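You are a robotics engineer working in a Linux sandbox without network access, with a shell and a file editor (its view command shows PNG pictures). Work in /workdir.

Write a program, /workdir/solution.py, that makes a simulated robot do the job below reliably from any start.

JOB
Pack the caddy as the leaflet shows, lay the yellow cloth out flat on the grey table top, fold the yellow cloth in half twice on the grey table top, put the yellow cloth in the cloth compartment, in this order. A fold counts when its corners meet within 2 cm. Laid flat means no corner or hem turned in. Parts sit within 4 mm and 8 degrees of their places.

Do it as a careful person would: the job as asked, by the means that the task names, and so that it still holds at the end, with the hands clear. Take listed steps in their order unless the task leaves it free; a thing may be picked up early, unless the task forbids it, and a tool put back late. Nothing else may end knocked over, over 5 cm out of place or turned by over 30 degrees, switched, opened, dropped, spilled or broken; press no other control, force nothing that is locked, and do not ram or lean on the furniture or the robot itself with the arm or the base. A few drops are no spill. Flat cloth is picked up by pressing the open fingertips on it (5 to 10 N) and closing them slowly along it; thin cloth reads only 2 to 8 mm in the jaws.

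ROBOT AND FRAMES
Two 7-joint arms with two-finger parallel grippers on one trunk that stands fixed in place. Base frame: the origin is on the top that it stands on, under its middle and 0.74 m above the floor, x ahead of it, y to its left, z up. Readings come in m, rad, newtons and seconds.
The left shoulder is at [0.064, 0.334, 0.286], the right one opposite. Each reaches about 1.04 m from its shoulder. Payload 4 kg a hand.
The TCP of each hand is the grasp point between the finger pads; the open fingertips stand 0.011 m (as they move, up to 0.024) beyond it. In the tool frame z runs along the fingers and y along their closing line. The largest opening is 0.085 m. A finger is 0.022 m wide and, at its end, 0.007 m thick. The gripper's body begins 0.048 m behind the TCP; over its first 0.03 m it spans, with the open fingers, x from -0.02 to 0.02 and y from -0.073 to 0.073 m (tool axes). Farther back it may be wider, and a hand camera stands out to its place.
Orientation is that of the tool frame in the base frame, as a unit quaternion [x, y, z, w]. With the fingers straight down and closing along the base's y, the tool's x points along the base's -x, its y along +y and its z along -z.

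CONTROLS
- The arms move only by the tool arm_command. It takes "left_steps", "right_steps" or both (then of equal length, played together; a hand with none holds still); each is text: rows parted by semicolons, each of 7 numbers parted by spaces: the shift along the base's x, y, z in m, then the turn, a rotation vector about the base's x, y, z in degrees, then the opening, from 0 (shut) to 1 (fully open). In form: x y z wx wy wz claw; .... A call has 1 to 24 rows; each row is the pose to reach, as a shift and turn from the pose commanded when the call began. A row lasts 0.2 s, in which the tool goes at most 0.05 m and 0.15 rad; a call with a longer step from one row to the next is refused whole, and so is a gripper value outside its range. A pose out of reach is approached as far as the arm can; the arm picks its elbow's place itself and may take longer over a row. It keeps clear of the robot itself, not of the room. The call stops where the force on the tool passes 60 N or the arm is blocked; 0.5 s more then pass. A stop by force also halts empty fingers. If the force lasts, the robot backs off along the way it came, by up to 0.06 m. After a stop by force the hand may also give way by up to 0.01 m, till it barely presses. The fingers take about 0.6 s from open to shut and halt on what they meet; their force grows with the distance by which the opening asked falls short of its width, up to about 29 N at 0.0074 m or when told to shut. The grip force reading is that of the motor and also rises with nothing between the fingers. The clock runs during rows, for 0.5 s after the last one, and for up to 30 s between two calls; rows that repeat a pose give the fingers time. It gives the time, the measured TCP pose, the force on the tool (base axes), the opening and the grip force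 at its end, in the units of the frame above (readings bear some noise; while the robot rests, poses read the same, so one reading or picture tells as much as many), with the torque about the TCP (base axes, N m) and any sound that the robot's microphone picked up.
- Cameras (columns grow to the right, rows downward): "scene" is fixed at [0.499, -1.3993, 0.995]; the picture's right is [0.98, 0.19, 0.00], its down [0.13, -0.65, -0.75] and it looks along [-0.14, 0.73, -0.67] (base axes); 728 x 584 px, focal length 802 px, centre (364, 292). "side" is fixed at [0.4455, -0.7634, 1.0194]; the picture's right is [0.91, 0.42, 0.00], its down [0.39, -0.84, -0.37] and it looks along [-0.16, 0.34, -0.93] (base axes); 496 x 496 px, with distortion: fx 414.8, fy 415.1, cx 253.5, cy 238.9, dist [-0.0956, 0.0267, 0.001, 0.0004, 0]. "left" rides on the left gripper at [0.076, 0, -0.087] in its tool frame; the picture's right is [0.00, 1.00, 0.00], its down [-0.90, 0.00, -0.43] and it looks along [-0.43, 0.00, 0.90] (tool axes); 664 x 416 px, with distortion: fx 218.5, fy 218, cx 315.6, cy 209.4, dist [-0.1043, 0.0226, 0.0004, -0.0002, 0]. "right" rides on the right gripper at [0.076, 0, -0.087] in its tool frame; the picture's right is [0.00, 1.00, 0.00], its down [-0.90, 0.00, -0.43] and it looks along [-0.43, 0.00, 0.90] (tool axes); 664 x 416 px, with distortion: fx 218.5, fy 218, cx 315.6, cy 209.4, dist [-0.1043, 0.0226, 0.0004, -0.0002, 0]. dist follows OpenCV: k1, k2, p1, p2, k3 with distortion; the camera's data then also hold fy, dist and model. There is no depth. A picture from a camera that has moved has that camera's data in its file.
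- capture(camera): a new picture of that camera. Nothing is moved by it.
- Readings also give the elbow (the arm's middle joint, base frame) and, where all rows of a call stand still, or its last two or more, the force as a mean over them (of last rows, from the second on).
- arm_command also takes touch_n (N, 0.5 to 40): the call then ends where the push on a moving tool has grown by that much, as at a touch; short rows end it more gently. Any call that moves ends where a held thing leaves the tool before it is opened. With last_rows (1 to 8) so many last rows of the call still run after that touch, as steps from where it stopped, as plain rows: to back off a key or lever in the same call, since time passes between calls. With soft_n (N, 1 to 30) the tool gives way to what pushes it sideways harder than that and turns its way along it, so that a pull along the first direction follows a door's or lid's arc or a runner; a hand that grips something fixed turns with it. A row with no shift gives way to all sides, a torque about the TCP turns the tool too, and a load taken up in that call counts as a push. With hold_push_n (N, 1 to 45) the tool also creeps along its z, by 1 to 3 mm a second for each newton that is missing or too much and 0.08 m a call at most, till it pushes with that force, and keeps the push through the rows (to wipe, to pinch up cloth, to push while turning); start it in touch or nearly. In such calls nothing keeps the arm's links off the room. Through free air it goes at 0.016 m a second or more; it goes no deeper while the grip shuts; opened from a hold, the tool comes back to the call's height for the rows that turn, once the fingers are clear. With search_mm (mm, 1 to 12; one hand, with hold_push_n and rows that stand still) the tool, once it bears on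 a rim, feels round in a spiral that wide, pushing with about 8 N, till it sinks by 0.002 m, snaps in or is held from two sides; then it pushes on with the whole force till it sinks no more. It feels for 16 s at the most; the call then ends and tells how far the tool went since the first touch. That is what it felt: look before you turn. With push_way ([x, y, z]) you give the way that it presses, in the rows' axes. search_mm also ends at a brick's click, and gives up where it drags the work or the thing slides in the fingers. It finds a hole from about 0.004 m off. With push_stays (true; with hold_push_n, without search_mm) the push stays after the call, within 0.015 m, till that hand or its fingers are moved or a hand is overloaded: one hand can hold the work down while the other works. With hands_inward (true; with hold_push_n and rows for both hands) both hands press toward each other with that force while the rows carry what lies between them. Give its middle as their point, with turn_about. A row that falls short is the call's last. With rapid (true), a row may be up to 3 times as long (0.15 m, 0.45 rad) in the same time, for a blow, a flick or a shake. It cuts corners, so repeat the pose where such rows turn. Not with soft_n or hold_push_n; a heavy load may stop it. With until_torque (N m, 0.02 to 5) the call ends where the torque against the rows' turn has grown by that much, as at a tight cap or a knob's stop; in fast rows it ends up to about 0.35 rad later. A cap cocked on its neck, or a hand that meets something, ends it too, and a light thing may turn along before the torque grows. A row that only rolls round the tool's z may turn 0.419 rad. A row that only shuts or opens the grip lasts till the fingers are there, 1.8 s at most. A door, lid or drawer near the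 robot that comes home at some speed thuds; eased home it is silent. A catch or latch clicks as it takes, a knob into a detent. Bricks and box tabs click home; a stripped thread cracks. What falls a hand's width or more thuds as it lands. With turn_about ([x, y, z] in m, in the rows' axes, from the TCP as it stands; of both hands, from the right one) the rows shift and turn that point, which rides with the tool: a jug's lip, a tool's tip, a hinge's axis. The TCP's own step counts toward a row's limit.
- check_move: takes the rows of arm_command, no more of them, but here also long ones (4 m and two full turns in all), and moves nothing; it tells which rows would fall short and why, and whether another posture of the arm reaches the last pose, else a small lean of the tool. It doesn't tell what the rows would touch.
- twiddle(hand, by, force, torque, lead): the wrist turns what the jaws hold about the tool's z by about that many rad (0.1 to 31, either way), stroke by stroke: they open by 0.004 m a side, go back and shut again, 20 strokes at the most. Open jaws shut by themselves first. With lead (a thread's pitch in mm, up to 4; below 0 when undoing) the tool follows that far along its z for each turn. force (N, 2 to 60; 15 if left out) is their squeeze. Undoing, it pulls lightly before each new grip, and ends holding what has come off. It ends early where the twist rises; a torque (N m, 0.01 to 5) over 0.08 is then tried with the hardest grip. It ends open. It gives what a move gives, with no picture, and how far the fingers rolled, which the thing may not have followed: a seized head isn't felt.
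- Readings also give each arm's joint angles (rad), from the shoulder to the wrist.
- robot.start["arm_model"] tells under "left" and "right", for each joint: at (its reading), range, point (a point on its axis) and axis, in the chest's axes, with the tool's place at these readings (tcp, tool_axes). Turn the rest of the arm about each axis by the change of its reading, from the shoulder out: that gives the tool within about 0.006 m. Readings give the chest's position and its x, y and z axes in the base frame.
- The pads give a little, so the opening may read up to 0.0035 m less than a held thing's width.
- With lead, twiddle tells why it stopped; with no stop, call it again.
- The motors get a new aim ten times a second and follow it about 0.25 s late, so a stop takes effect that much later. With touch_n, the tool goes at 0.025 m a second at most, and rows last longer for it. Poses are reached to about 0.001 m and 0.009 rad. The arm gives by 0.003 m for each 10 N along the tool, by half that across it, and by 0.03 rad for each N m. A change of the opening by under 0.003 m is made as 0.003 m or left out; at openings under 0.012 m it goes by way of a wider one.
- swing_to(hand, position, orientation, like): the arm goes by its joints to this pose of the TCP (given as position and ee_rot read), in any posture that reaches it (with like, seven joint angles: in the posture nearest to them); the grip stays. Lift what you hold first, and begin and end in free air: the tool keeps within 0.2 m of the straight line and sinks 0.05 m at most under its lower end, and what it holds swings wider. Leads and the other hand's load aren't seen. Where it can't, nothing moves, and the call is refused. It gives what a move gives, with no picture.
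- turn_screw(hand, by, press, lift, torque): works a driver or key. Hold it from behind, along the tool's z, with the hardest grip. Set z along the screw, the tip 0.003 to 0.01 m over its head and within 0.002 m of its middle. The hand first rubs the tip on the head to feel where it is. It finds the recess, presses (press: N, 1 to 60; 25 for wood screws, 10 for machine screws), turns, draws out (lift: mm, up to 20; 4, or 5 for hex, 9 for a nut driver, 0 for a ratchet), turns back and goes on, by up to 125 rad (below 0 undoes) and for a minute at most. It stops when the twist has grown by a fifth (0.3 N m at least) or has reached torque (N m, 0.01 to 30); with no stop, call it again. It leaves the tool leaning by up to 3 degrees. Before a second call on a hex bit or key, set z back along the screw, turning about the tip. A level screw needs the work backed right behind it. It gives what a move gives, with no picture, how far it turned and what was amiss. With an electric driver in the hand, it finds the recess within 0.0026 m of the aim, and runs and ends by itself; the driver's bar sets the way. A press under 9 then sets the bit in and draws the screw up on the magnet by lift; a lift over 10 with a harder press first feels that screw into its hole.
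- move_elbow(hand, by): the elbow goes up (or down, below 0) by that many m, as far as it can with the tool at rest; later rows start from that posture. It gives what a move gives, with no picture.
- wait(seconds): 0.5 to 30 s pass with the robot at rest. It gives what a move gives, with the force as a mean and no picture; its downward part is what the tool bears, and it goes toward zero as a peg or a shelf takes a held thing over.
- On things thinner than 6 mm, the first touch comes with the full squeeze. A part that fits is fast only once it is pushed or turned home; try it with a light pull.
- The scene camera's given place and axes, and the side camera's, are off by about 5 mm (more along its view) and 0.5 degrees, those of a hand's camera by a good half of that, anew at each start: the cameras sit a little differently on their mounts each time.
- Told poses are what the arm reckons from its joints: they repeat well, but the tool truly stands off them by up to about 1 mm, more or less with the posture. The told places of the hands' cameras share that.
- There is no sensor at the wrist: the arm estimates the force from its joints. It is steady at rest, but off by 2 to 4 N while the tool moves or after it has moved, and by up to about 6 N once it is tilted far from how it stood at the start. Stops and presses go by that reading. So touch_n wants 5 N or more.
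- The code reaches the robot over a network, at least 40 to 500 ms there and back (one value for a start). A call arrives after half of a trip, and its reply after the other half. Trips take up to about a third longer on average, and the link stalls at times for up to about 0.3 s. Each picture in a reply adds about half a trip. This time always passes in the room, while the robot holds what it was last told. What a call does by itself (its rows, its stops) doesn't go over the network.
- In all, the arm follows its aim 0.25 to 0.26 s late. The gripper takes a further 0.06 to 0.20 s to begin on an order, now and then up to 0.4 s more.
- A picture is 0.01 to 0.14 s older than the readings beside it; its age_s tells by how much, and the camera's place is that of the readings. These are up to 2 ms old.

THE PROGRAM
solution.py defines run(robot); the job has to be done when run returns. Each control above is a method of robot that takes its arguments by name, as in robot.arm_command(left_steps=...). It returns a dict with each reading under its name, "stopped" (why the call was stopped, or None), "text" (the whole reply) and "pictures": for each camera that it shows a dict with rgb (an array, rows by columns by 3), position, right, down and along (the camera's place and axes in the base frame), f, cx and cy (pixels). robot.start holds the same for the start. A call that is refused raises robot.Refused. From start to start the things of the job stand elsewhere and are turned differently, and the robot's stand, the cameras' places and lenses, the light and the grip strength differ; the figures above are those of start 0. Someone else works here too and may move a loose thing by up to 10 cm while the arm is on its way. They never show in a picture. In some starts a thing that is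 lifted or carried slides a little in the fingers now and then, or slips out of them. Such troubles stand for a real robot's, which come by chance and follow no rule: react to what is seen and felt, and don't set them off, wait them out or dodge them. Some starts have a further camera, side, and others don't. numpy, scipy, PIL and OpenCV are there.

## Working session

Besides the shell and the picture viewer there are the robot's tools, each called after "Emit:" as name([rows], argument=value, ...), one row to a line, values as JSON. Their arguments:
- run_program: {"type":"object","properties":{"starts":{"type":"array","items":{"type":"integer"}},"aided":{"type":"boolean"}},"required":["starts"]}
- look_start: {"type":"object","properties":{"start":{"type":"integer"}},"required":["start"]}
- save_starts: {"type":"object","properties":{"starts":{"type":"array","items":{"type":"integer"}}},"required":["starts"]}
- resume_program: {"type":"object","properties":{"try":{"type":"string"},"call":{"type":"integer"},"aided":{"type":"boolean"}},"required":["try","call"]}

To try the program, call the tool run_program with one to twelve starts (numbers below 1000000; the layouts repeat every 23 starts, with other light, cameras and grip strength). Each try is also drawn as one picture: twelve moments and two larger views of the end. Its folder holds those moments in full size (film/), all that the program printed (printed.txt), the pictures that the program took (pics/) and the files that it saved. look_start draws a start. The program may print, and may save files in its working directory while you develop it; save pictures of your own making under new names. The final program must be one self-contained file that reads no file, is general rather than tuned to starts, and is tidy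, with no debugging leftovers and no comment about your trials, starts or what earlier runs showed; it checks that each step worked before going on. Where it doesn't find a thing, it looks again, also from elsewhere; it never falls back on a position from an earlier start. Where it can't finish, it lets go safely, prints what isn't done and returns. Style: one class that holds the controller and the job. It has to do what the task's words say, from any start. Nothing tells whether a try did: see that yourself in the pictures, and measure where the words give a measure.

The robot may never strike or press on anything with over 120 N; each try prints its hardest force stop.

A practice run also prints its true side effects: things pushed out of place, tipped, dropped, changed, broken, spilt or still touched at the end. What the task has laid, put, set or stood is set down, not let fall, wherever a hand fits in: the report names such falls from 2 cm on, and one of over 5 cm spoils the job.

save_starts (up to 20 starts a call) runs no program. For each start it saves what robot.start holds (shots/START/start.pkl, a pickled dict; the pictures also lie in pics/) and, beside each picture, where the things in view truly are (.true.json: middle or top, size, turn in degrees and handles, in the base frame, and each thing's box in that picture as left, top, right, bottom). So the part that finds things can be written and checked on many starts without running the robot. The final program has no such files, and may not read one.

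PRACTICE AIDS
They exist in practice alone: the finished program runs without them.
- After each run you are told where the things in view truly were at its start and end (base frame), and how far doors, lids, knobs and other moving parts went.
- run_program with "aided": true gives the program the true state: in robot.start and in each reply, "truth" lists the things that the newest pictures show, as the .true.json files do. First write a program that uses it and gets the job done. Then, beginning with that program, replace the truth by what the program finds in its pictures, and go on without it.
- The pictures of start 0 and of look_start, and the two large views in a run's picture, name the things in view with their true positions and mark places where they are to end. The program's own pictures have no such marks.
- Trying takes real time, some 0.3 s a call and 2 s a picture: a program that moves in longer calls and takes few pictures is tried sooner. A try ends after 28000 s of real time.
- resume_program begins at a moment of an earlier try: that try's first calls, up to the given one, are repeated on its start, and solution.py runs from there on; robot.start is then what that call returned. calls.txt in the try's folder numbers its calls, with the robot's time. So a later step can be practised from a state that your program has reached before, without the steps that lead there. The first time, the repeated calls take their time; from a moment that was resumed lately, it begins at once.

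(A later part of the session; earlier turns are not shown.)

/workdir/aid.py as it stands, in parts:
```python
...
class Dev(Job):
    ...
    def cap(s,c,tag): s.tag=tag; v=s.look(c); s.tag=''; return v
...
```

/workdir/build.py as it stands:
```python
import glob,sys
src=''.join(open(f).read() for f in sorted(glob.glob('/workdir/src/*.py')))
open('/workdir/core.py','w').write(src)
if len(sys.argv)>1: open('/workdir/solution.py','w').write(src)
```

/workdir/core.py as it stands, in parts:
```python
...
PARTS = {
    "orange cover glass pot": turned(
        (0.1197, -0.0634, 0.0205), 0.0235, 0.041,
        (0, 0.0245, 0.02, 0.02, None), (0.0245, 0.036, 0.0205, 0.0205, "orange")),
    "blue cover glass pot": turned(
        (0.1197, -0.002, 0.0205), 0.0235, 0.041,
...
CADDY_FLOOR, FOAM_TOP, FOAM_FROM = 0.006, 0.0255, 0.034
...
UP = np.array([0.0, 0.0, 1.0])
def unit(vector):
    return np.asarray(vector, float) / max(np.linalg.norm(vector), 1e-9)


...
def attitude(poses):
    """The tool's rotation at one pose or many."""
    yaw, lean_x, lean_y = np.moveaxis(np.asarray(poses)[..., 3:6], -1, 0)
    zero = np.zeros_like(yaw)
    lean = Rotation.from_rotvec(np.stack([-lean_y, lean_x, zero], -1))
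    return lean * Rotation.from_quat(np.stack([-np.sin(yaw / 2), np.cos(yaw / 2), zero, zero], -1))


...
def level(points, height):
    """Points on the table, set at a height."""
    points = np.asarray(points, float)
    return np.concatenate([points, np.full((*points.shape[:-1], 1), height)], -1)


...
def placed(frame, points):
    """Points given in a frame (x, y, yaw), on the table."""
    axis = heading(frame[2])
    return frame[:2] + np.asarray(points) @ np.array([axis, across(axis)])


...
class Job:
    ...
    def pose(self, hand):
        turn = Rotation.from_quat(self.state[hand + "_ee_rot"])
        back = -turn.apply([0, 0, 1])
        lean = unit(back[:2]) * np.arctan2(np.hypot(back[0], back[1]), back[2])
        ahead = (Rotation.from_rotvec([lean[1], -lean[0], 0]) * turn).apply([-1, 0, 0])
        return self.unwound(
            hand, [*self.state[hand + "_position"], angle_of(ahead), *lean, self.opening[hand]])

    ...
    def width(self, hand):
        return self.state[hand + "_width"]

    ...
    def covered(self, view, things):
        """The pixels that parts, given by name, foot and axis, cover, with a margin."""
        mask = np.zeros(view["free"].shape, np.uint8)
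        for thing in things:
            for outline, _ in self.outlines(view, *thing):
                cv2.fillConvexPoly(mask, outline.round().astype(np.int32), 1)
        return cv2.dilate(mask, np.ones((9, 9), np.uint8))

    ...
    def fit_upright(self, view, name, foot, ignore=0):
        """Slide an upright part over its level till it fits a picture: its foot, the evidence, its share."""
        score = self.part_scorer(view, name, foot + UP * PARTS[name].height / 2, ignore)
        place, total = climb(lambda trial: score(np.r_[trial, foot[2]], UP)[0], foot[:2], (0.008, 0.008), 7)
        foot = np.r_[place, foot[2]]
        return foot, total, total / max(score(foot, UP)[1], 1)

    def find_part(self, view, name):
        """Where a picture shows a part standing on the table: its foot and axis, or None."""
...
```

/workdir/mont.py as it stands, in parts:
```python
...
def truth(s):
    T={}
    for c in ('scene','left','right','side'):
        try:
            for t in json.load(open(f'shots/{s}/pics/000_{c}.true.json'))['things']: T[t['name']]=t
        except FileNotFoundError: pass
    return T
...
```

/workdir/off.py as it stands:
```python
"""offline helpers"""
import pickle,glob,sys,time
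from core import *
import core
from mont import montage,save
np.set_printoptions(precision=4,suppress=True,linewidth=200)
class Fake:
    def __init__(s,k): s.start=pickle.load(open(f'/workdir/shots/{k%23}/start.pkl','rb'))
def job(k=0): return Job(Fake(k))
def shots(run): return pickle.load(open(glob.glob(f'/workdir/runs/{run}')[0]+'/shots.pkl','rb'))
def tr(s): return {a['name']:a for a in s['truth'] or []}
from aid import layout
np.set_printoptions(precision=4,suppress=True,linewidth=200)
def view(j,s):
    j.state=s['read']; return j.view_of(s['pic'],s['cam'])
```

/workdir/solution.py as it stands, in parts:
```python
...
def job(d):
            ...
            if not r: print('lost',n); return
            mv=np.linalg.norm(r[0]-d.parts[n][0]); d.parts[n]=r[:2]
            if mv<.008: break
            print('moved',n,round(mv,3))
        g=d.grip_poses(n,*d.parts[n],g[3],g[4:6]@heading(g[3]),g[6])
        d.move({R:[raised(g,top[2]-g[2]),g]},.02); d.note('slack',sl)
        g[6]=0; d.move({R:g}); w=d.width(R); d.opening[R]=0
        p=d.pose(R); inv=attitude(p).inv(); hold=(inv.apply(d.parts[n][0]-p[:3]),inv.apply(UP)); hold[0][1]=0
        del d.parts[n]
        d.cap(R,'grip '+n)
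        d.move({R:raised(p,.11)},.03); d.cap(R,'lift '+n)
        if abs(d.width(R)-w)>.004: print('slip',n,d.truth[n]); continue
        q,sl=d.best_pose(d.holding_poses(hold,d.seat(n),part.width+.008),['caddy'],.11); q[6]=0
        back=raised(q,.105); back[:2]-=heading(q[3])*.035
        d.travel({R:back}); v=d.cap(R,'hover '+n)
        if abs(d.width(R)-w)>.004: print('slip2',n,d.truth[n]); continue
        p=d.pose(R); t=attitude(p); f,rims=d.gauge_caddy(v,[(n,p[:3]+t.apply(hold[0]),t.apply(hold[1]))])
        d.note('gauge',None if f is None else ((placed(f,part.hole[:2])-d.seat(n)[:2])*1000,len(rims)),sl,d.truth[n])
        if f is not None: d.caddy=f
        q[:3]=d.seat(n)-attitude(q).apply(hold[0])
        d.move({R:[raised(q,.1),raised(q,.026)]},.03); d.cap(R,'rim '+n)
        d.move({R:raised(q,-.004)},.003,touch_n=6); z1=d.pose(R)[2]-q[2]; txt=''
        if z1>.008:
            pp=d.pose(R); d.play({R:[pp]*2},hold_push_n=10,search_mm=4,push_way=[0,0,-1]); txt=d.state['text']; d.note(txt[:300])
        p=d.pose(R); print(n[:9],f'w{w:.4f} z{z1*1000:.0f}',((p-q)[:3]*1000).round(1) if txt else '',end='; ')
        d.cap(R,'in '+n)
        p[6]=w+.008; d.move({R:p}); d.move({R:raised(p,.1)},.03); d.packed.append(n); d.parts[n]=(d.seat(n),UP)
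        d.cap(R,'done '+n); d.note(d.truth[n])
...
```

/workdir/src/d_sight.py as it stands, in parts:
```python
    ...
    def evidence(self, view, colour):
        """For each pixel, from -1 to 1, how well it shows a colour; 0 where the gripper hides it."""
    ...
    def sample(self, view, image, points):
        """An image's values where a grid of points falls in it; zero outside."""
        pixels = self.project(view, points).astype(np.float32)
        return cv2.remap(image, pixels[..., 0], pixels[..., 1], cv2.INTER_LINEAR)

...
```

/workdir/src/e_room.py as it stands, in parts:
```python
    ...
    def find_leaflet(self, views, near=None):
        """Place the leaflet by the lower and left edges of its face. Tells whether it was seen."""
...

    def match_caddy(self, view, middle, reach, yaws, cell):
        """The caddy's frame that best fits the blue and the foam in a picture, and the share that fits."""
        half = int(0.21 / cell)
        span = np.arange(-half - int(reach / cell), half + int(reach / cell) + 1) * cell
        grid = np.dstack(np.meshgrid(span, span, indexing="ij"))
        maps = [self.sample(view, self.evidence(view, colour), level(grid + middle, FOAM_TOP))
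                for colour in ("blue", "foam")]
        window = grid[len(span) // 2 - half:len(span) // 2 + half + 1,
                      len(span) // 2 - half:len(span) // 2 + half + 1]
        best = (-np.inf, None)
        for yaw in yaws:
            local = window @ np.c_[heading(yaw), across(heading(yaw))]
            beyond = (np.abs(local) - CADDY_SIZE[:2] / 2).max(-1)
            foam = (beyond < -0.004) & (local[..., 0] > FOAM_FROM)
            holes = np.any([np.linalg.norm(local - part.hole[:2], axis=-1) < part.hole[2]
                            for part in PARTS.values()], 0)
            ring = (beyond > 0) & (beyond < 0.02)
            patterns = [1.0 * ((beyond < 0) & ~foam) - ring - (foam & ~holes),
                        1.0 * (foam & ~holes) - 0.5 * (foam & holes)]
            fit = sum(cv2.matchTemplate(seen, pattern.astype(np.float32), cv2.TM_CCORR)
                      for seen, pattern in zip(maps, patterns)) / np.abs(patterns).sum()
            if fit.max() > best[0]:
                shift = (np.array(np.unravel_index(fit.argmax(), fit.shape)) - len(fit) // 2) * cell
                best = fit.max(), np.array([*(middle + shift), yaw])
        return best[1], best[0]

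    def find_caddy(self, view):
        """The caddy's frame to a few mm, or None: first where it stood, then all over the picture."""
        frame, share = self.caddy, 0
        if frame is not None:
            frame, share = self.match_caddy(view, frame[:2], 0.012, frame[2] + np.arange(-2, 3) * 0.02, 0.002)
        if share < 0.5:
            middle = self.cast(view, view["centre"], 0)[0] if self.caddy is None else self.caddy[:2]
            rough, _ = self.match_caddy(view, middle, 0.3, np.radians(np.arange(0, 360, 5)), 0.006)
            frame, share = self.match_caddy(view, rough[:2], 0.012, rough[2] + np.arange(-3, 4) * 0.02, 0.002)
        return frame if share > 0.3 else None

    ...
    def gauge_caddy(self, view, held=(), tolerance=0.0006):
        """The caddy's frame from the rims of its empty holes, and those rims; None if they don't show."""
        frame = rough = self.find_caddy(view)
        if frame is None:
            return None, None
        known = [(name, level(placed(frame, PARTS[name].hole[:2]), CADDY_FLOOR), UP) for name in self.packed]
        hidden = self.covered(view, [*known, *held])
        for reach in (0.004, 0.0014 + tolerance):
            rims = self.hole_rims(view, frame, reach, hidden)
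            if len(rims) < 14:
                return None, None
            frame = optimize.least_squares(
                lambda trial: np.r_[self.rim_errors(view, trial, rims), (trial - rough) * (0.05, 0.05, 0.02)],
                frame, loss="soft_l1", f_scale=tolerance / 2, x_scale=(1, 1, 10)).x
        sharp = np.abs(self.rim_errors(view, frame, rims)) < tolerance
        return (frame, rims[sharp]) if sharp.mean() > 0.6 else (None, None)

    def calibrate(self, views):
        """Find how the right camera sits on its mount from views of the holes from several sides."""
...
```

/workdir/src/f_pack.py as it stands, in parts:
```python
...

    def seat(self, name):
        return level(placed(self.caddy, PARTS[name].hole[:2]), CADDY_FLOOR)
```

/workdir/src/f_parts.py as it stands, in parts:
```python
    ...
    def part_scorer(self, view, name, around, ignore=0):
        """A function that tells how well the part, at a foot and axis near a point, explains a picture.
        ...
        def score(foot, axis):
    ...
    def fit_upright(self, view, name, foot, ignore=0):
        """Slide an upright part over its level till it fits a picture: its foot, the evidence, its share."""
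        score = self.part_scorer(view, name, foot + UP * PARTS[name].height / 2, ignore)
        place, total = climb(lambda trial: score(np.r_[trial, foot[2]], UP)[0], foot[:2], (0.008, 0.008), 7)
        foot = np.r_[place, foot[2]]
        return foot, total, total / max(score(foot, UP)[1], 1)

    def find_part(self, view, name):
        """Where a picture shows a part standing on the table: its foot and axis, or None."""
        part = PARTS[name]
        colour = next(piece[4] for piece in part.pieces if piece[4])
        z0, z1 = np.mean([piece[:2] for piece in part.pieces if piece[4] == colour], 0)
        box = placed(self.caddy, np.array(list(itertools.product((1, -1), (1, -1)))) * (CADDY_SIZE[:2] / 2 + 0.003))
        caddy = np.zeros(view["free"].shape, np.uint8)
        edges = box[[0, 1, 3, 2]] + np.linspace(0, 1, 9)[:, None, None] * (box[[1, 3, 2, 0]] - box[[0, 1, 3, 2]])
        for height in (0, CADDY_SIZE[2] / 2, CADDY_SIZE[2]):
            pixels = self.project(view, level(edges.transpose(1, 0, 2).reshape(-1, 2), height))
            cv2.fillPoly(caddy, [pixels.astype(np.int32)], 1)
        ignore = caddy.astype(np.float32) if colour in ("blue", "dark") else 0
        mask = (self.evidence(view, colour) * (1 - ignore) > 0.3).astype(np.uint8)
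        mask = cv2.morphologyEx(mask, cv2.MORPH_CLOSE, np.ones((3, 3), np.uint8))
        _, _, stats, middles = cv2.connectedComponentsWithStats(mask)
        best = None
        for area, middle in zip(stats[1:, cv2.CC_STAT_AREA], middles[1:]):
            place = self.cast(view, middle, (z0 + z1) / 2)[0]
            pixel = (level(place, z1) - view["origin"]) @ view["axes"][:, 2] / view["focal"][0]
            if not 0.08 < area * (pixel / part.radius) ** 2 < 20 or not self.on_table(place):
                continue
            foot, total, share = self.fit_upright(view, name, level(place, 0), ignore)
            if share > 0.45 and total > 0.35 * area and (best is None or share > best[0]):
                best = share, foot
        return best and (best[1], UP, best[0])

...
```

View /workdir/v/a.png

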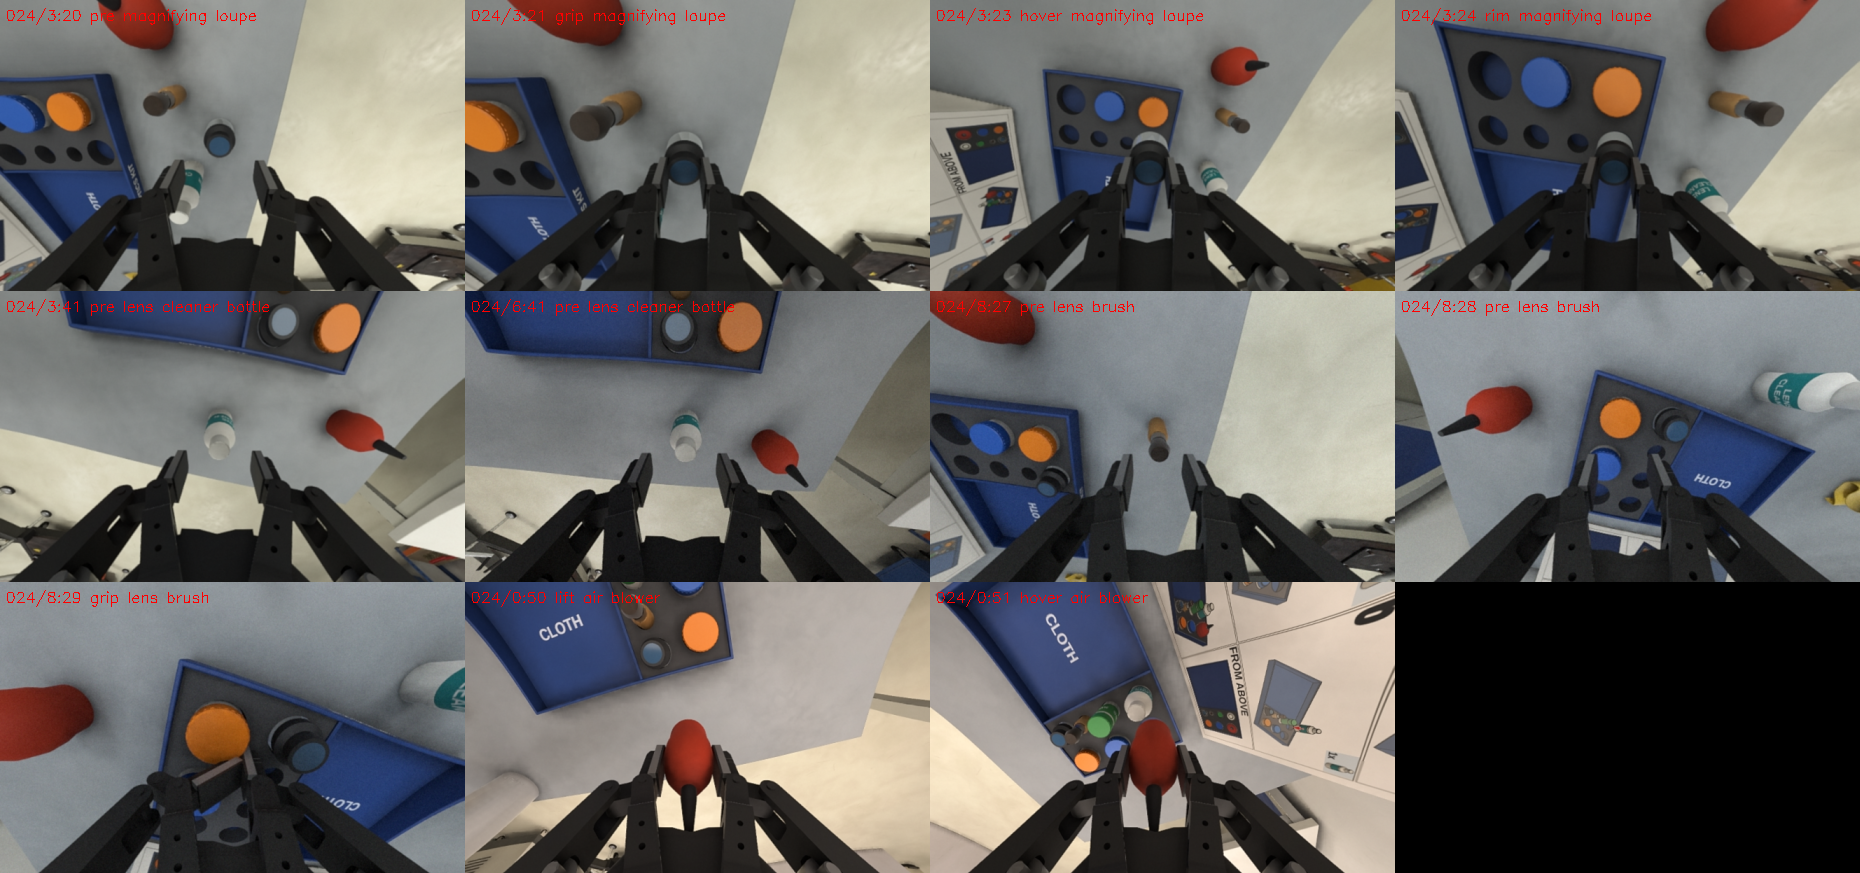

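```bash
cd /workdir && python3 - <<'E'
s=open('src/e_room.py').read()
s=s.replace('''        maps = [self.sample(view, self.evidence(view, colour), level(grid + middle, FOAM_TOP))
                for colour in ("blue", "foam")]
''','''        shown = 1 - self.covered(view, self.parts_over_caddy(held))
        *maps, visible = (self.sample(view, image * shown, level(grid + middle, FOAM_TOP)) for image in (
            self.evidence(view, "blue"), self.evidence(view, "foam"), view["free"]))
''').replace('''            fit = sum(cv2.matchTemplate(seen, pattern.astype(np.float32), cv2.TM_CCORR)
                      for seen, pattern in zip(maps, patterns)) / np.abs(patterns).sum()
''','''            weight = np.abs(patterns).sum(0)
            blue, grey, seen = (cv2.matchTemplate(image, pattern.astype(np.float32), cv2.TM_CCORR)
                                for image, pattern in zip((*maps, visible), (*patterns, weight)))
            fit = (blue + grey) / (seen + 0.1 * weight.sum())
''').replace("def match_caddy(self, view, middle, reach, yaws, cell):","def match_caddy(self, view, held, middle, reach, yaws, cell):").replace("self.match_caddy(view, ","self.match_caddy(view, held, ").replace("def find_caddy(self, view):","def find_caddy(self, view, held=()):").replace("frame = rough = self.find_caddy(view)","frame = rough = self.find_caddy(view, held)")
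s=s.replace('''        known = [(name, level(placed(frame, PARTS[name].hole[:2]), CADDY_FLOOR), UP) for name in self.packed]
        hidden = self.covered(view, [*known, *held])
''','''        hidden = self.covered(view, self.parts_over_caddy(held, frame))
''').replace('''    def match_caddy(''','''    def seat(self, name, frame=None):
        """Where a part's foot is once it is packed."""
        return level(placed(self.caddy if frame is None else frame, PARTS[name].hole[:2]), CADDY_FLOOR)

    def parts_over_caddy(self, held, frame=None):
        return [*held, *((name, self.seat(name, frame), UP) for name in self.packed)]

    def match_caddy(''').replace("if share < 0.5:","if share < 0.55:").replace("return frame if share > 0.3 else None","self.share = share\n        return frame if share > 0.4 else None")
open('src/e_room.py','w').write(s)
s=open('src/f_pack.py').read()
s=s[:s.index('\n    def seat')]
open('src/f_pack.py','w').write(s)
E
python3 build.py; cat > t6.py <<'E'
from off import *
ims=[]
for k in (0,3,6,8):
  j=job(k); S=shots(f'024_start{k}'); V=[view(j,s) for s in S[:2]]; j.caddy=j.find_caddy(V[0]); print('share',j.share); j.find_leaflet(V)
  W=[view(j,s) for s in S if s['tag']=='caddy']; print(j.calibrate(W),j.mount['right']*1000)
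  for s in S:
    if s['tag'].startswith('done'): j.packed.append(s['tag'][5:])
    if s['tag'].startswith('hover'):
        n=s['tag'][6:]; w=view(j,s); t=tr(s)[n]; held=[(n,np.array(t['centre'])-UP*PARTS[n].height/2,UP)]
        r0=j.find_caddy(w,held); f,r=j.gauge_caddy(w,held); print('   hole',n[:9],round(j.share,2),((j.seat(n,r0)-j.seat(n))[:2]*1000).round(1),None if f is None else (((j.seat(n,f)-j.seat(n))[:2]*1000).round(1),len(r)),tr(s)['optics caddy']['centre'],t['tilt'])
    if s['tag'].startswith('pre'):
        w=view(j,s); n=s['tag'][4:]; t=np.r_[tr(s)[n]['centre'][:2],0]; r=j.fit_upright(w,n,t); f=j.find_part(w,n)
        print('  part',n[:9],((r[0]-t)[:2]*1000).round(1),round(r[2],2),f and ((f[0]-t)[:2]*1000).round(1),end='')
E
python3 t6.py
```

```text
share 0.8096521503443664
True [-1.9246 -0.0332 -1.213  -5.0529 -0.298  -0.2798]
  part orange co [0.1 0. ] 0.98 [ 0.2 -0. ]   hole orange co 0.76 [0. 0.] (array([ 0.5, -0.7]), 149) [0.496, -0.417, 0.014] 0
  part blue cove [ 0.6 -0.4] 0.95 [ 0.6 -0.3]   hole blue cove 0.83 [0. 0.] (array([0.8, 0.4]), 108) [0.496, -0.417, 0.014] 0
  part magnifyin [-0.1 -0.3] 0.96 [-0.1 -0.3]   hole magnifyin 0.78 [0. 0.] (array([-1.2,  0.7]), 164) [0.496, -0.417, 0.014] 0
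  part lens brus [ 0.  -0.6] 0.86 [-0.  -0.7]   hole lens brus 0.83 [0. 0.] (array([-0.2,  0.4]), 108) [0.496, -0.417, 0.014] 0
  part swab tube [ 0.1 -0.7] 0.92 [ 0.3 -0.8]   hole swab tube 0.81 [0. 0.] (array([0.7, 0.9]), 72) [0.497, -0.417, 0.014] 1
  part lens clea [ 0. -1.] 0.94 [ 0.4 -1. ]   hole lens clea 0.71 [2.1 2.2] (array([1.3, 1.3]), 47) [0.497, -0.417, 0.014] 1
  part air blowe [ 0.5 -0.6] 0.96 [ 0.5 -0.5]   hole air blowe 0.76 [0. 0.] None [0.497, -0.417, 0.014] 1
share 0.7887780522349597
True [ 1.4573  5.7623 -0.3528 -4.6283 -1.9248 -0.6987]
  part orange co [-0.1  1.4] 0.98 [-0.2  1.4]   hole orange co 0.57 [0. 0.] (array([ 0.5, -0.5]), 51) [0.528, -0.461, 0.014] 0
  part blue cove [0.3 0.5] 0.97 [0.4 0.4]   hole blue cove 0.77 [0. 0.] (array([1.1, 1.1]), 157) [0.528, -0.461, 0.014] 0
  part magnifyin [-1.1  1.2] 0.96 [-0.8  1.2]   hole magnifyin 0.75 [0. 0.] (array([ 0.4, -0.5]), 127) [0.528, -0.461, 0.014] 0
  part lens brus [-0.5  1.5] 0.91 [-0.3  1.5]   hole lens brus 0.82 [-2.  0.] (array([-1.2,  1.5]), 107) [0.527, -0.46, 0.014] 0
  part swab tube [-0.8  0.6] 0.93 [-0.9  0.3]   hole swab tube 0.81 [2. 4.] (array([2.2, 5.3]), 70) [0.53, -0.457, 0.014] 0
  part lens clea [-1.3  0.8] 0.85 Noneshare 0.818573121103883
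True [ 1.5942  2.5207  2.3816 -3.5169 -0.5485 -0.0846]
  part orange co [0.6 0.7] 0.98 [0.4 0.8]   hole orange co 0.75 [ 0.6 -1.2] (array([ 0. , -0.9]), 48) [0.532, -0.46, 0.014] 0
  part blue cove [0.9 0.8] 0.96 [0.8 0.8]   hole blue cove 0.81 [0. 0.] (array([ 0.2, -0.8]), 91) [0.532, -0.46, 0.014] 0
  part magnifyin [0.9 1.3] 0.91 [1.  1.3]   hole magnifyin 0.76 [0. 0.] (array([ 0.1, -1. ]), 175) [0.532, -0.46, 0.014] 1
  part lens brus [0.1 1.1] 0.85 [0.2 1.1]   hole lens brus 0.83 [0. 0.] (array([-0. ,  0.5]), 129) [0.532, -0.46, 0.014] 1
  part swab tube [ 0.  -0.1] 0.94 [0.  0.1]   hole swab tube 0.8 [0. 0.] (array([0.2, 0.8]), 70) [0.532, -0.46, 0.014] 1
  part lens clea [0. 0.] 0.9 Noneshare 0.8001434988391234
True [-4.9472  1.2758  8.4376 -2.7044 -1.8932 -0.8844]
  part orange co [-0.1 -0.5] 0.97 [-0.1 -0.5]   hole orange co 0.77 [0. 0.] (array([-0.3, -0.6]), 95) [0.501, -0.44, 0.014] 1
  part blue cove [0.3 0.5] 0.99 [0.3 0.5]   hole blue cove 0.78 [0. 0.] (array([-0.2,  0.1]), 70) [0.501, -0.44, 0.014] 0
  part magnifyin [0.1 0.2] 0.75 [0.2 0.4]   hole magnifyin 0.77 [0. 0.] (array([-0.2, -0.3]), 136) [0.501, -0.44, 0.014] 0
  part lens brus [0.5 0. ] 0.79 [ 93.7 136.1]  part lens brus [0. 0.] 0.0 [ 89.6 137.5]  part swab tube [ 0.1 -1. ] 0.95 [-0.1 -1. ]   hole swab tube 0.76 [-4.  0.] (array([-4.3,  1.2]), 121) [0.496, -0.437, 0.014] 1
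  part lens clea [ 0.4 -0.2] 0.86 [ 0.4 -0.3]   hole lens clea 0.81 [-4.   2.2] (array([-4.7,  2. ]), 70) [0.496, -0.437, 0.014] 0
  part air blowe [ 0.5 -0.2] 0.96 [ 0.4 -0.3]   hole air blowe 0.62 [-4.  2.] (array([-4.3,  1.8]), 32) [0.496, -0.437, 0.014] 1
```

```bash
cd /workdir && python3 - <<'E'
s=open('src/f_parts.py').read()
s=s.replace('''        ignore = caddy.astype(np.float32) if colour in ("blue", "dark") else 0
''','''        ignore = self.covered(view, self.parts_over_caddy(())) | (caddy if colour in ("blue", "dark") else 0)
''').replace('''            foot, total, share = self.fit_upright(view, name, level(place, 0), ignore)
''','''            score = self.part_scorer(view, name, level(place, z0), ignore)
            feet = level(place + np.outer((0, 0.4, 0.8), unit(place - view["origin"][:2])) * part.radius, 0)
            foot, total, share = self.fit_upright(view, name, max(feet, key=lambda foot: score(foot, UP)[0]), ignore)
''').replace("(0.008, 0.008), 7)","(0.004, 0.004), 6)")
open('src/f_parts.py','w').write(s)
s=open('solution.py').read()
s=s.replace("        del d.parts[n]\n","""        del d.parts[n]
        def chk(tag):
            v=d.cap(R,tag+' '+n); p=d.pose(R); t=d.truth[n]; e=attitude(p).inv().apply(np.array(t['centre'])-p[:3])-(hold[0]+hold[1]*part.height/2)
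            if np.linalg.norm(e)>.003 or t['tilt']>2 or abs(d.width(R)-w)>.002: print('<<',tag,n[:9],(e*1000).round(),t['tilt'],t['foot_top_z'],d.width(R),d.state['stopped'],'>>')
            return v
""").replace("d.cap(R,'lift '+n)","chk('lift')").replace("v=d.cap(R,'hover '+n)","v=chk('hover')").replace("d.cap(R,'rim '+n)","chk('rim')").replace("print('slip',n,d.truth[n]); continue","continue").replace("print('slip2',n,d.truth[n]); continue","continue").replace("        d.cap(R,'in '+n)\n","")
s=s.replace("print(n[:9],f'w{w:.4f} z{z1*1000:.0f}',","print(n[5:8],f'z{z1*1000:.0f}',")
open('solution.py','w').write(s)
E
python3 build.py; python3 t6.py | grep -c None;  python3 t4.py 2>&1| grep -E "miss|clea|swab" | grep -v True
```

```text
2
   miss lens cleaner bottle over
    if r is None: print('   miss',n,tag); c=j.project(w,T[n]['centre']).astype(int); sl=np.s_[max(c[1]-50,0):c[1]+50,c[0]-50:c[0]+50]; ims.append(cv2.resize(np.hstack([w['rgb'][sl],np.dstack([(j.evidence(w,p)[sl]*127+127).astype(np.uint8) for p in (['white','teal','teal'] if 'clea' in n else ['orange','green','green'])])]),None,fx=2,fy=2)); continue
```

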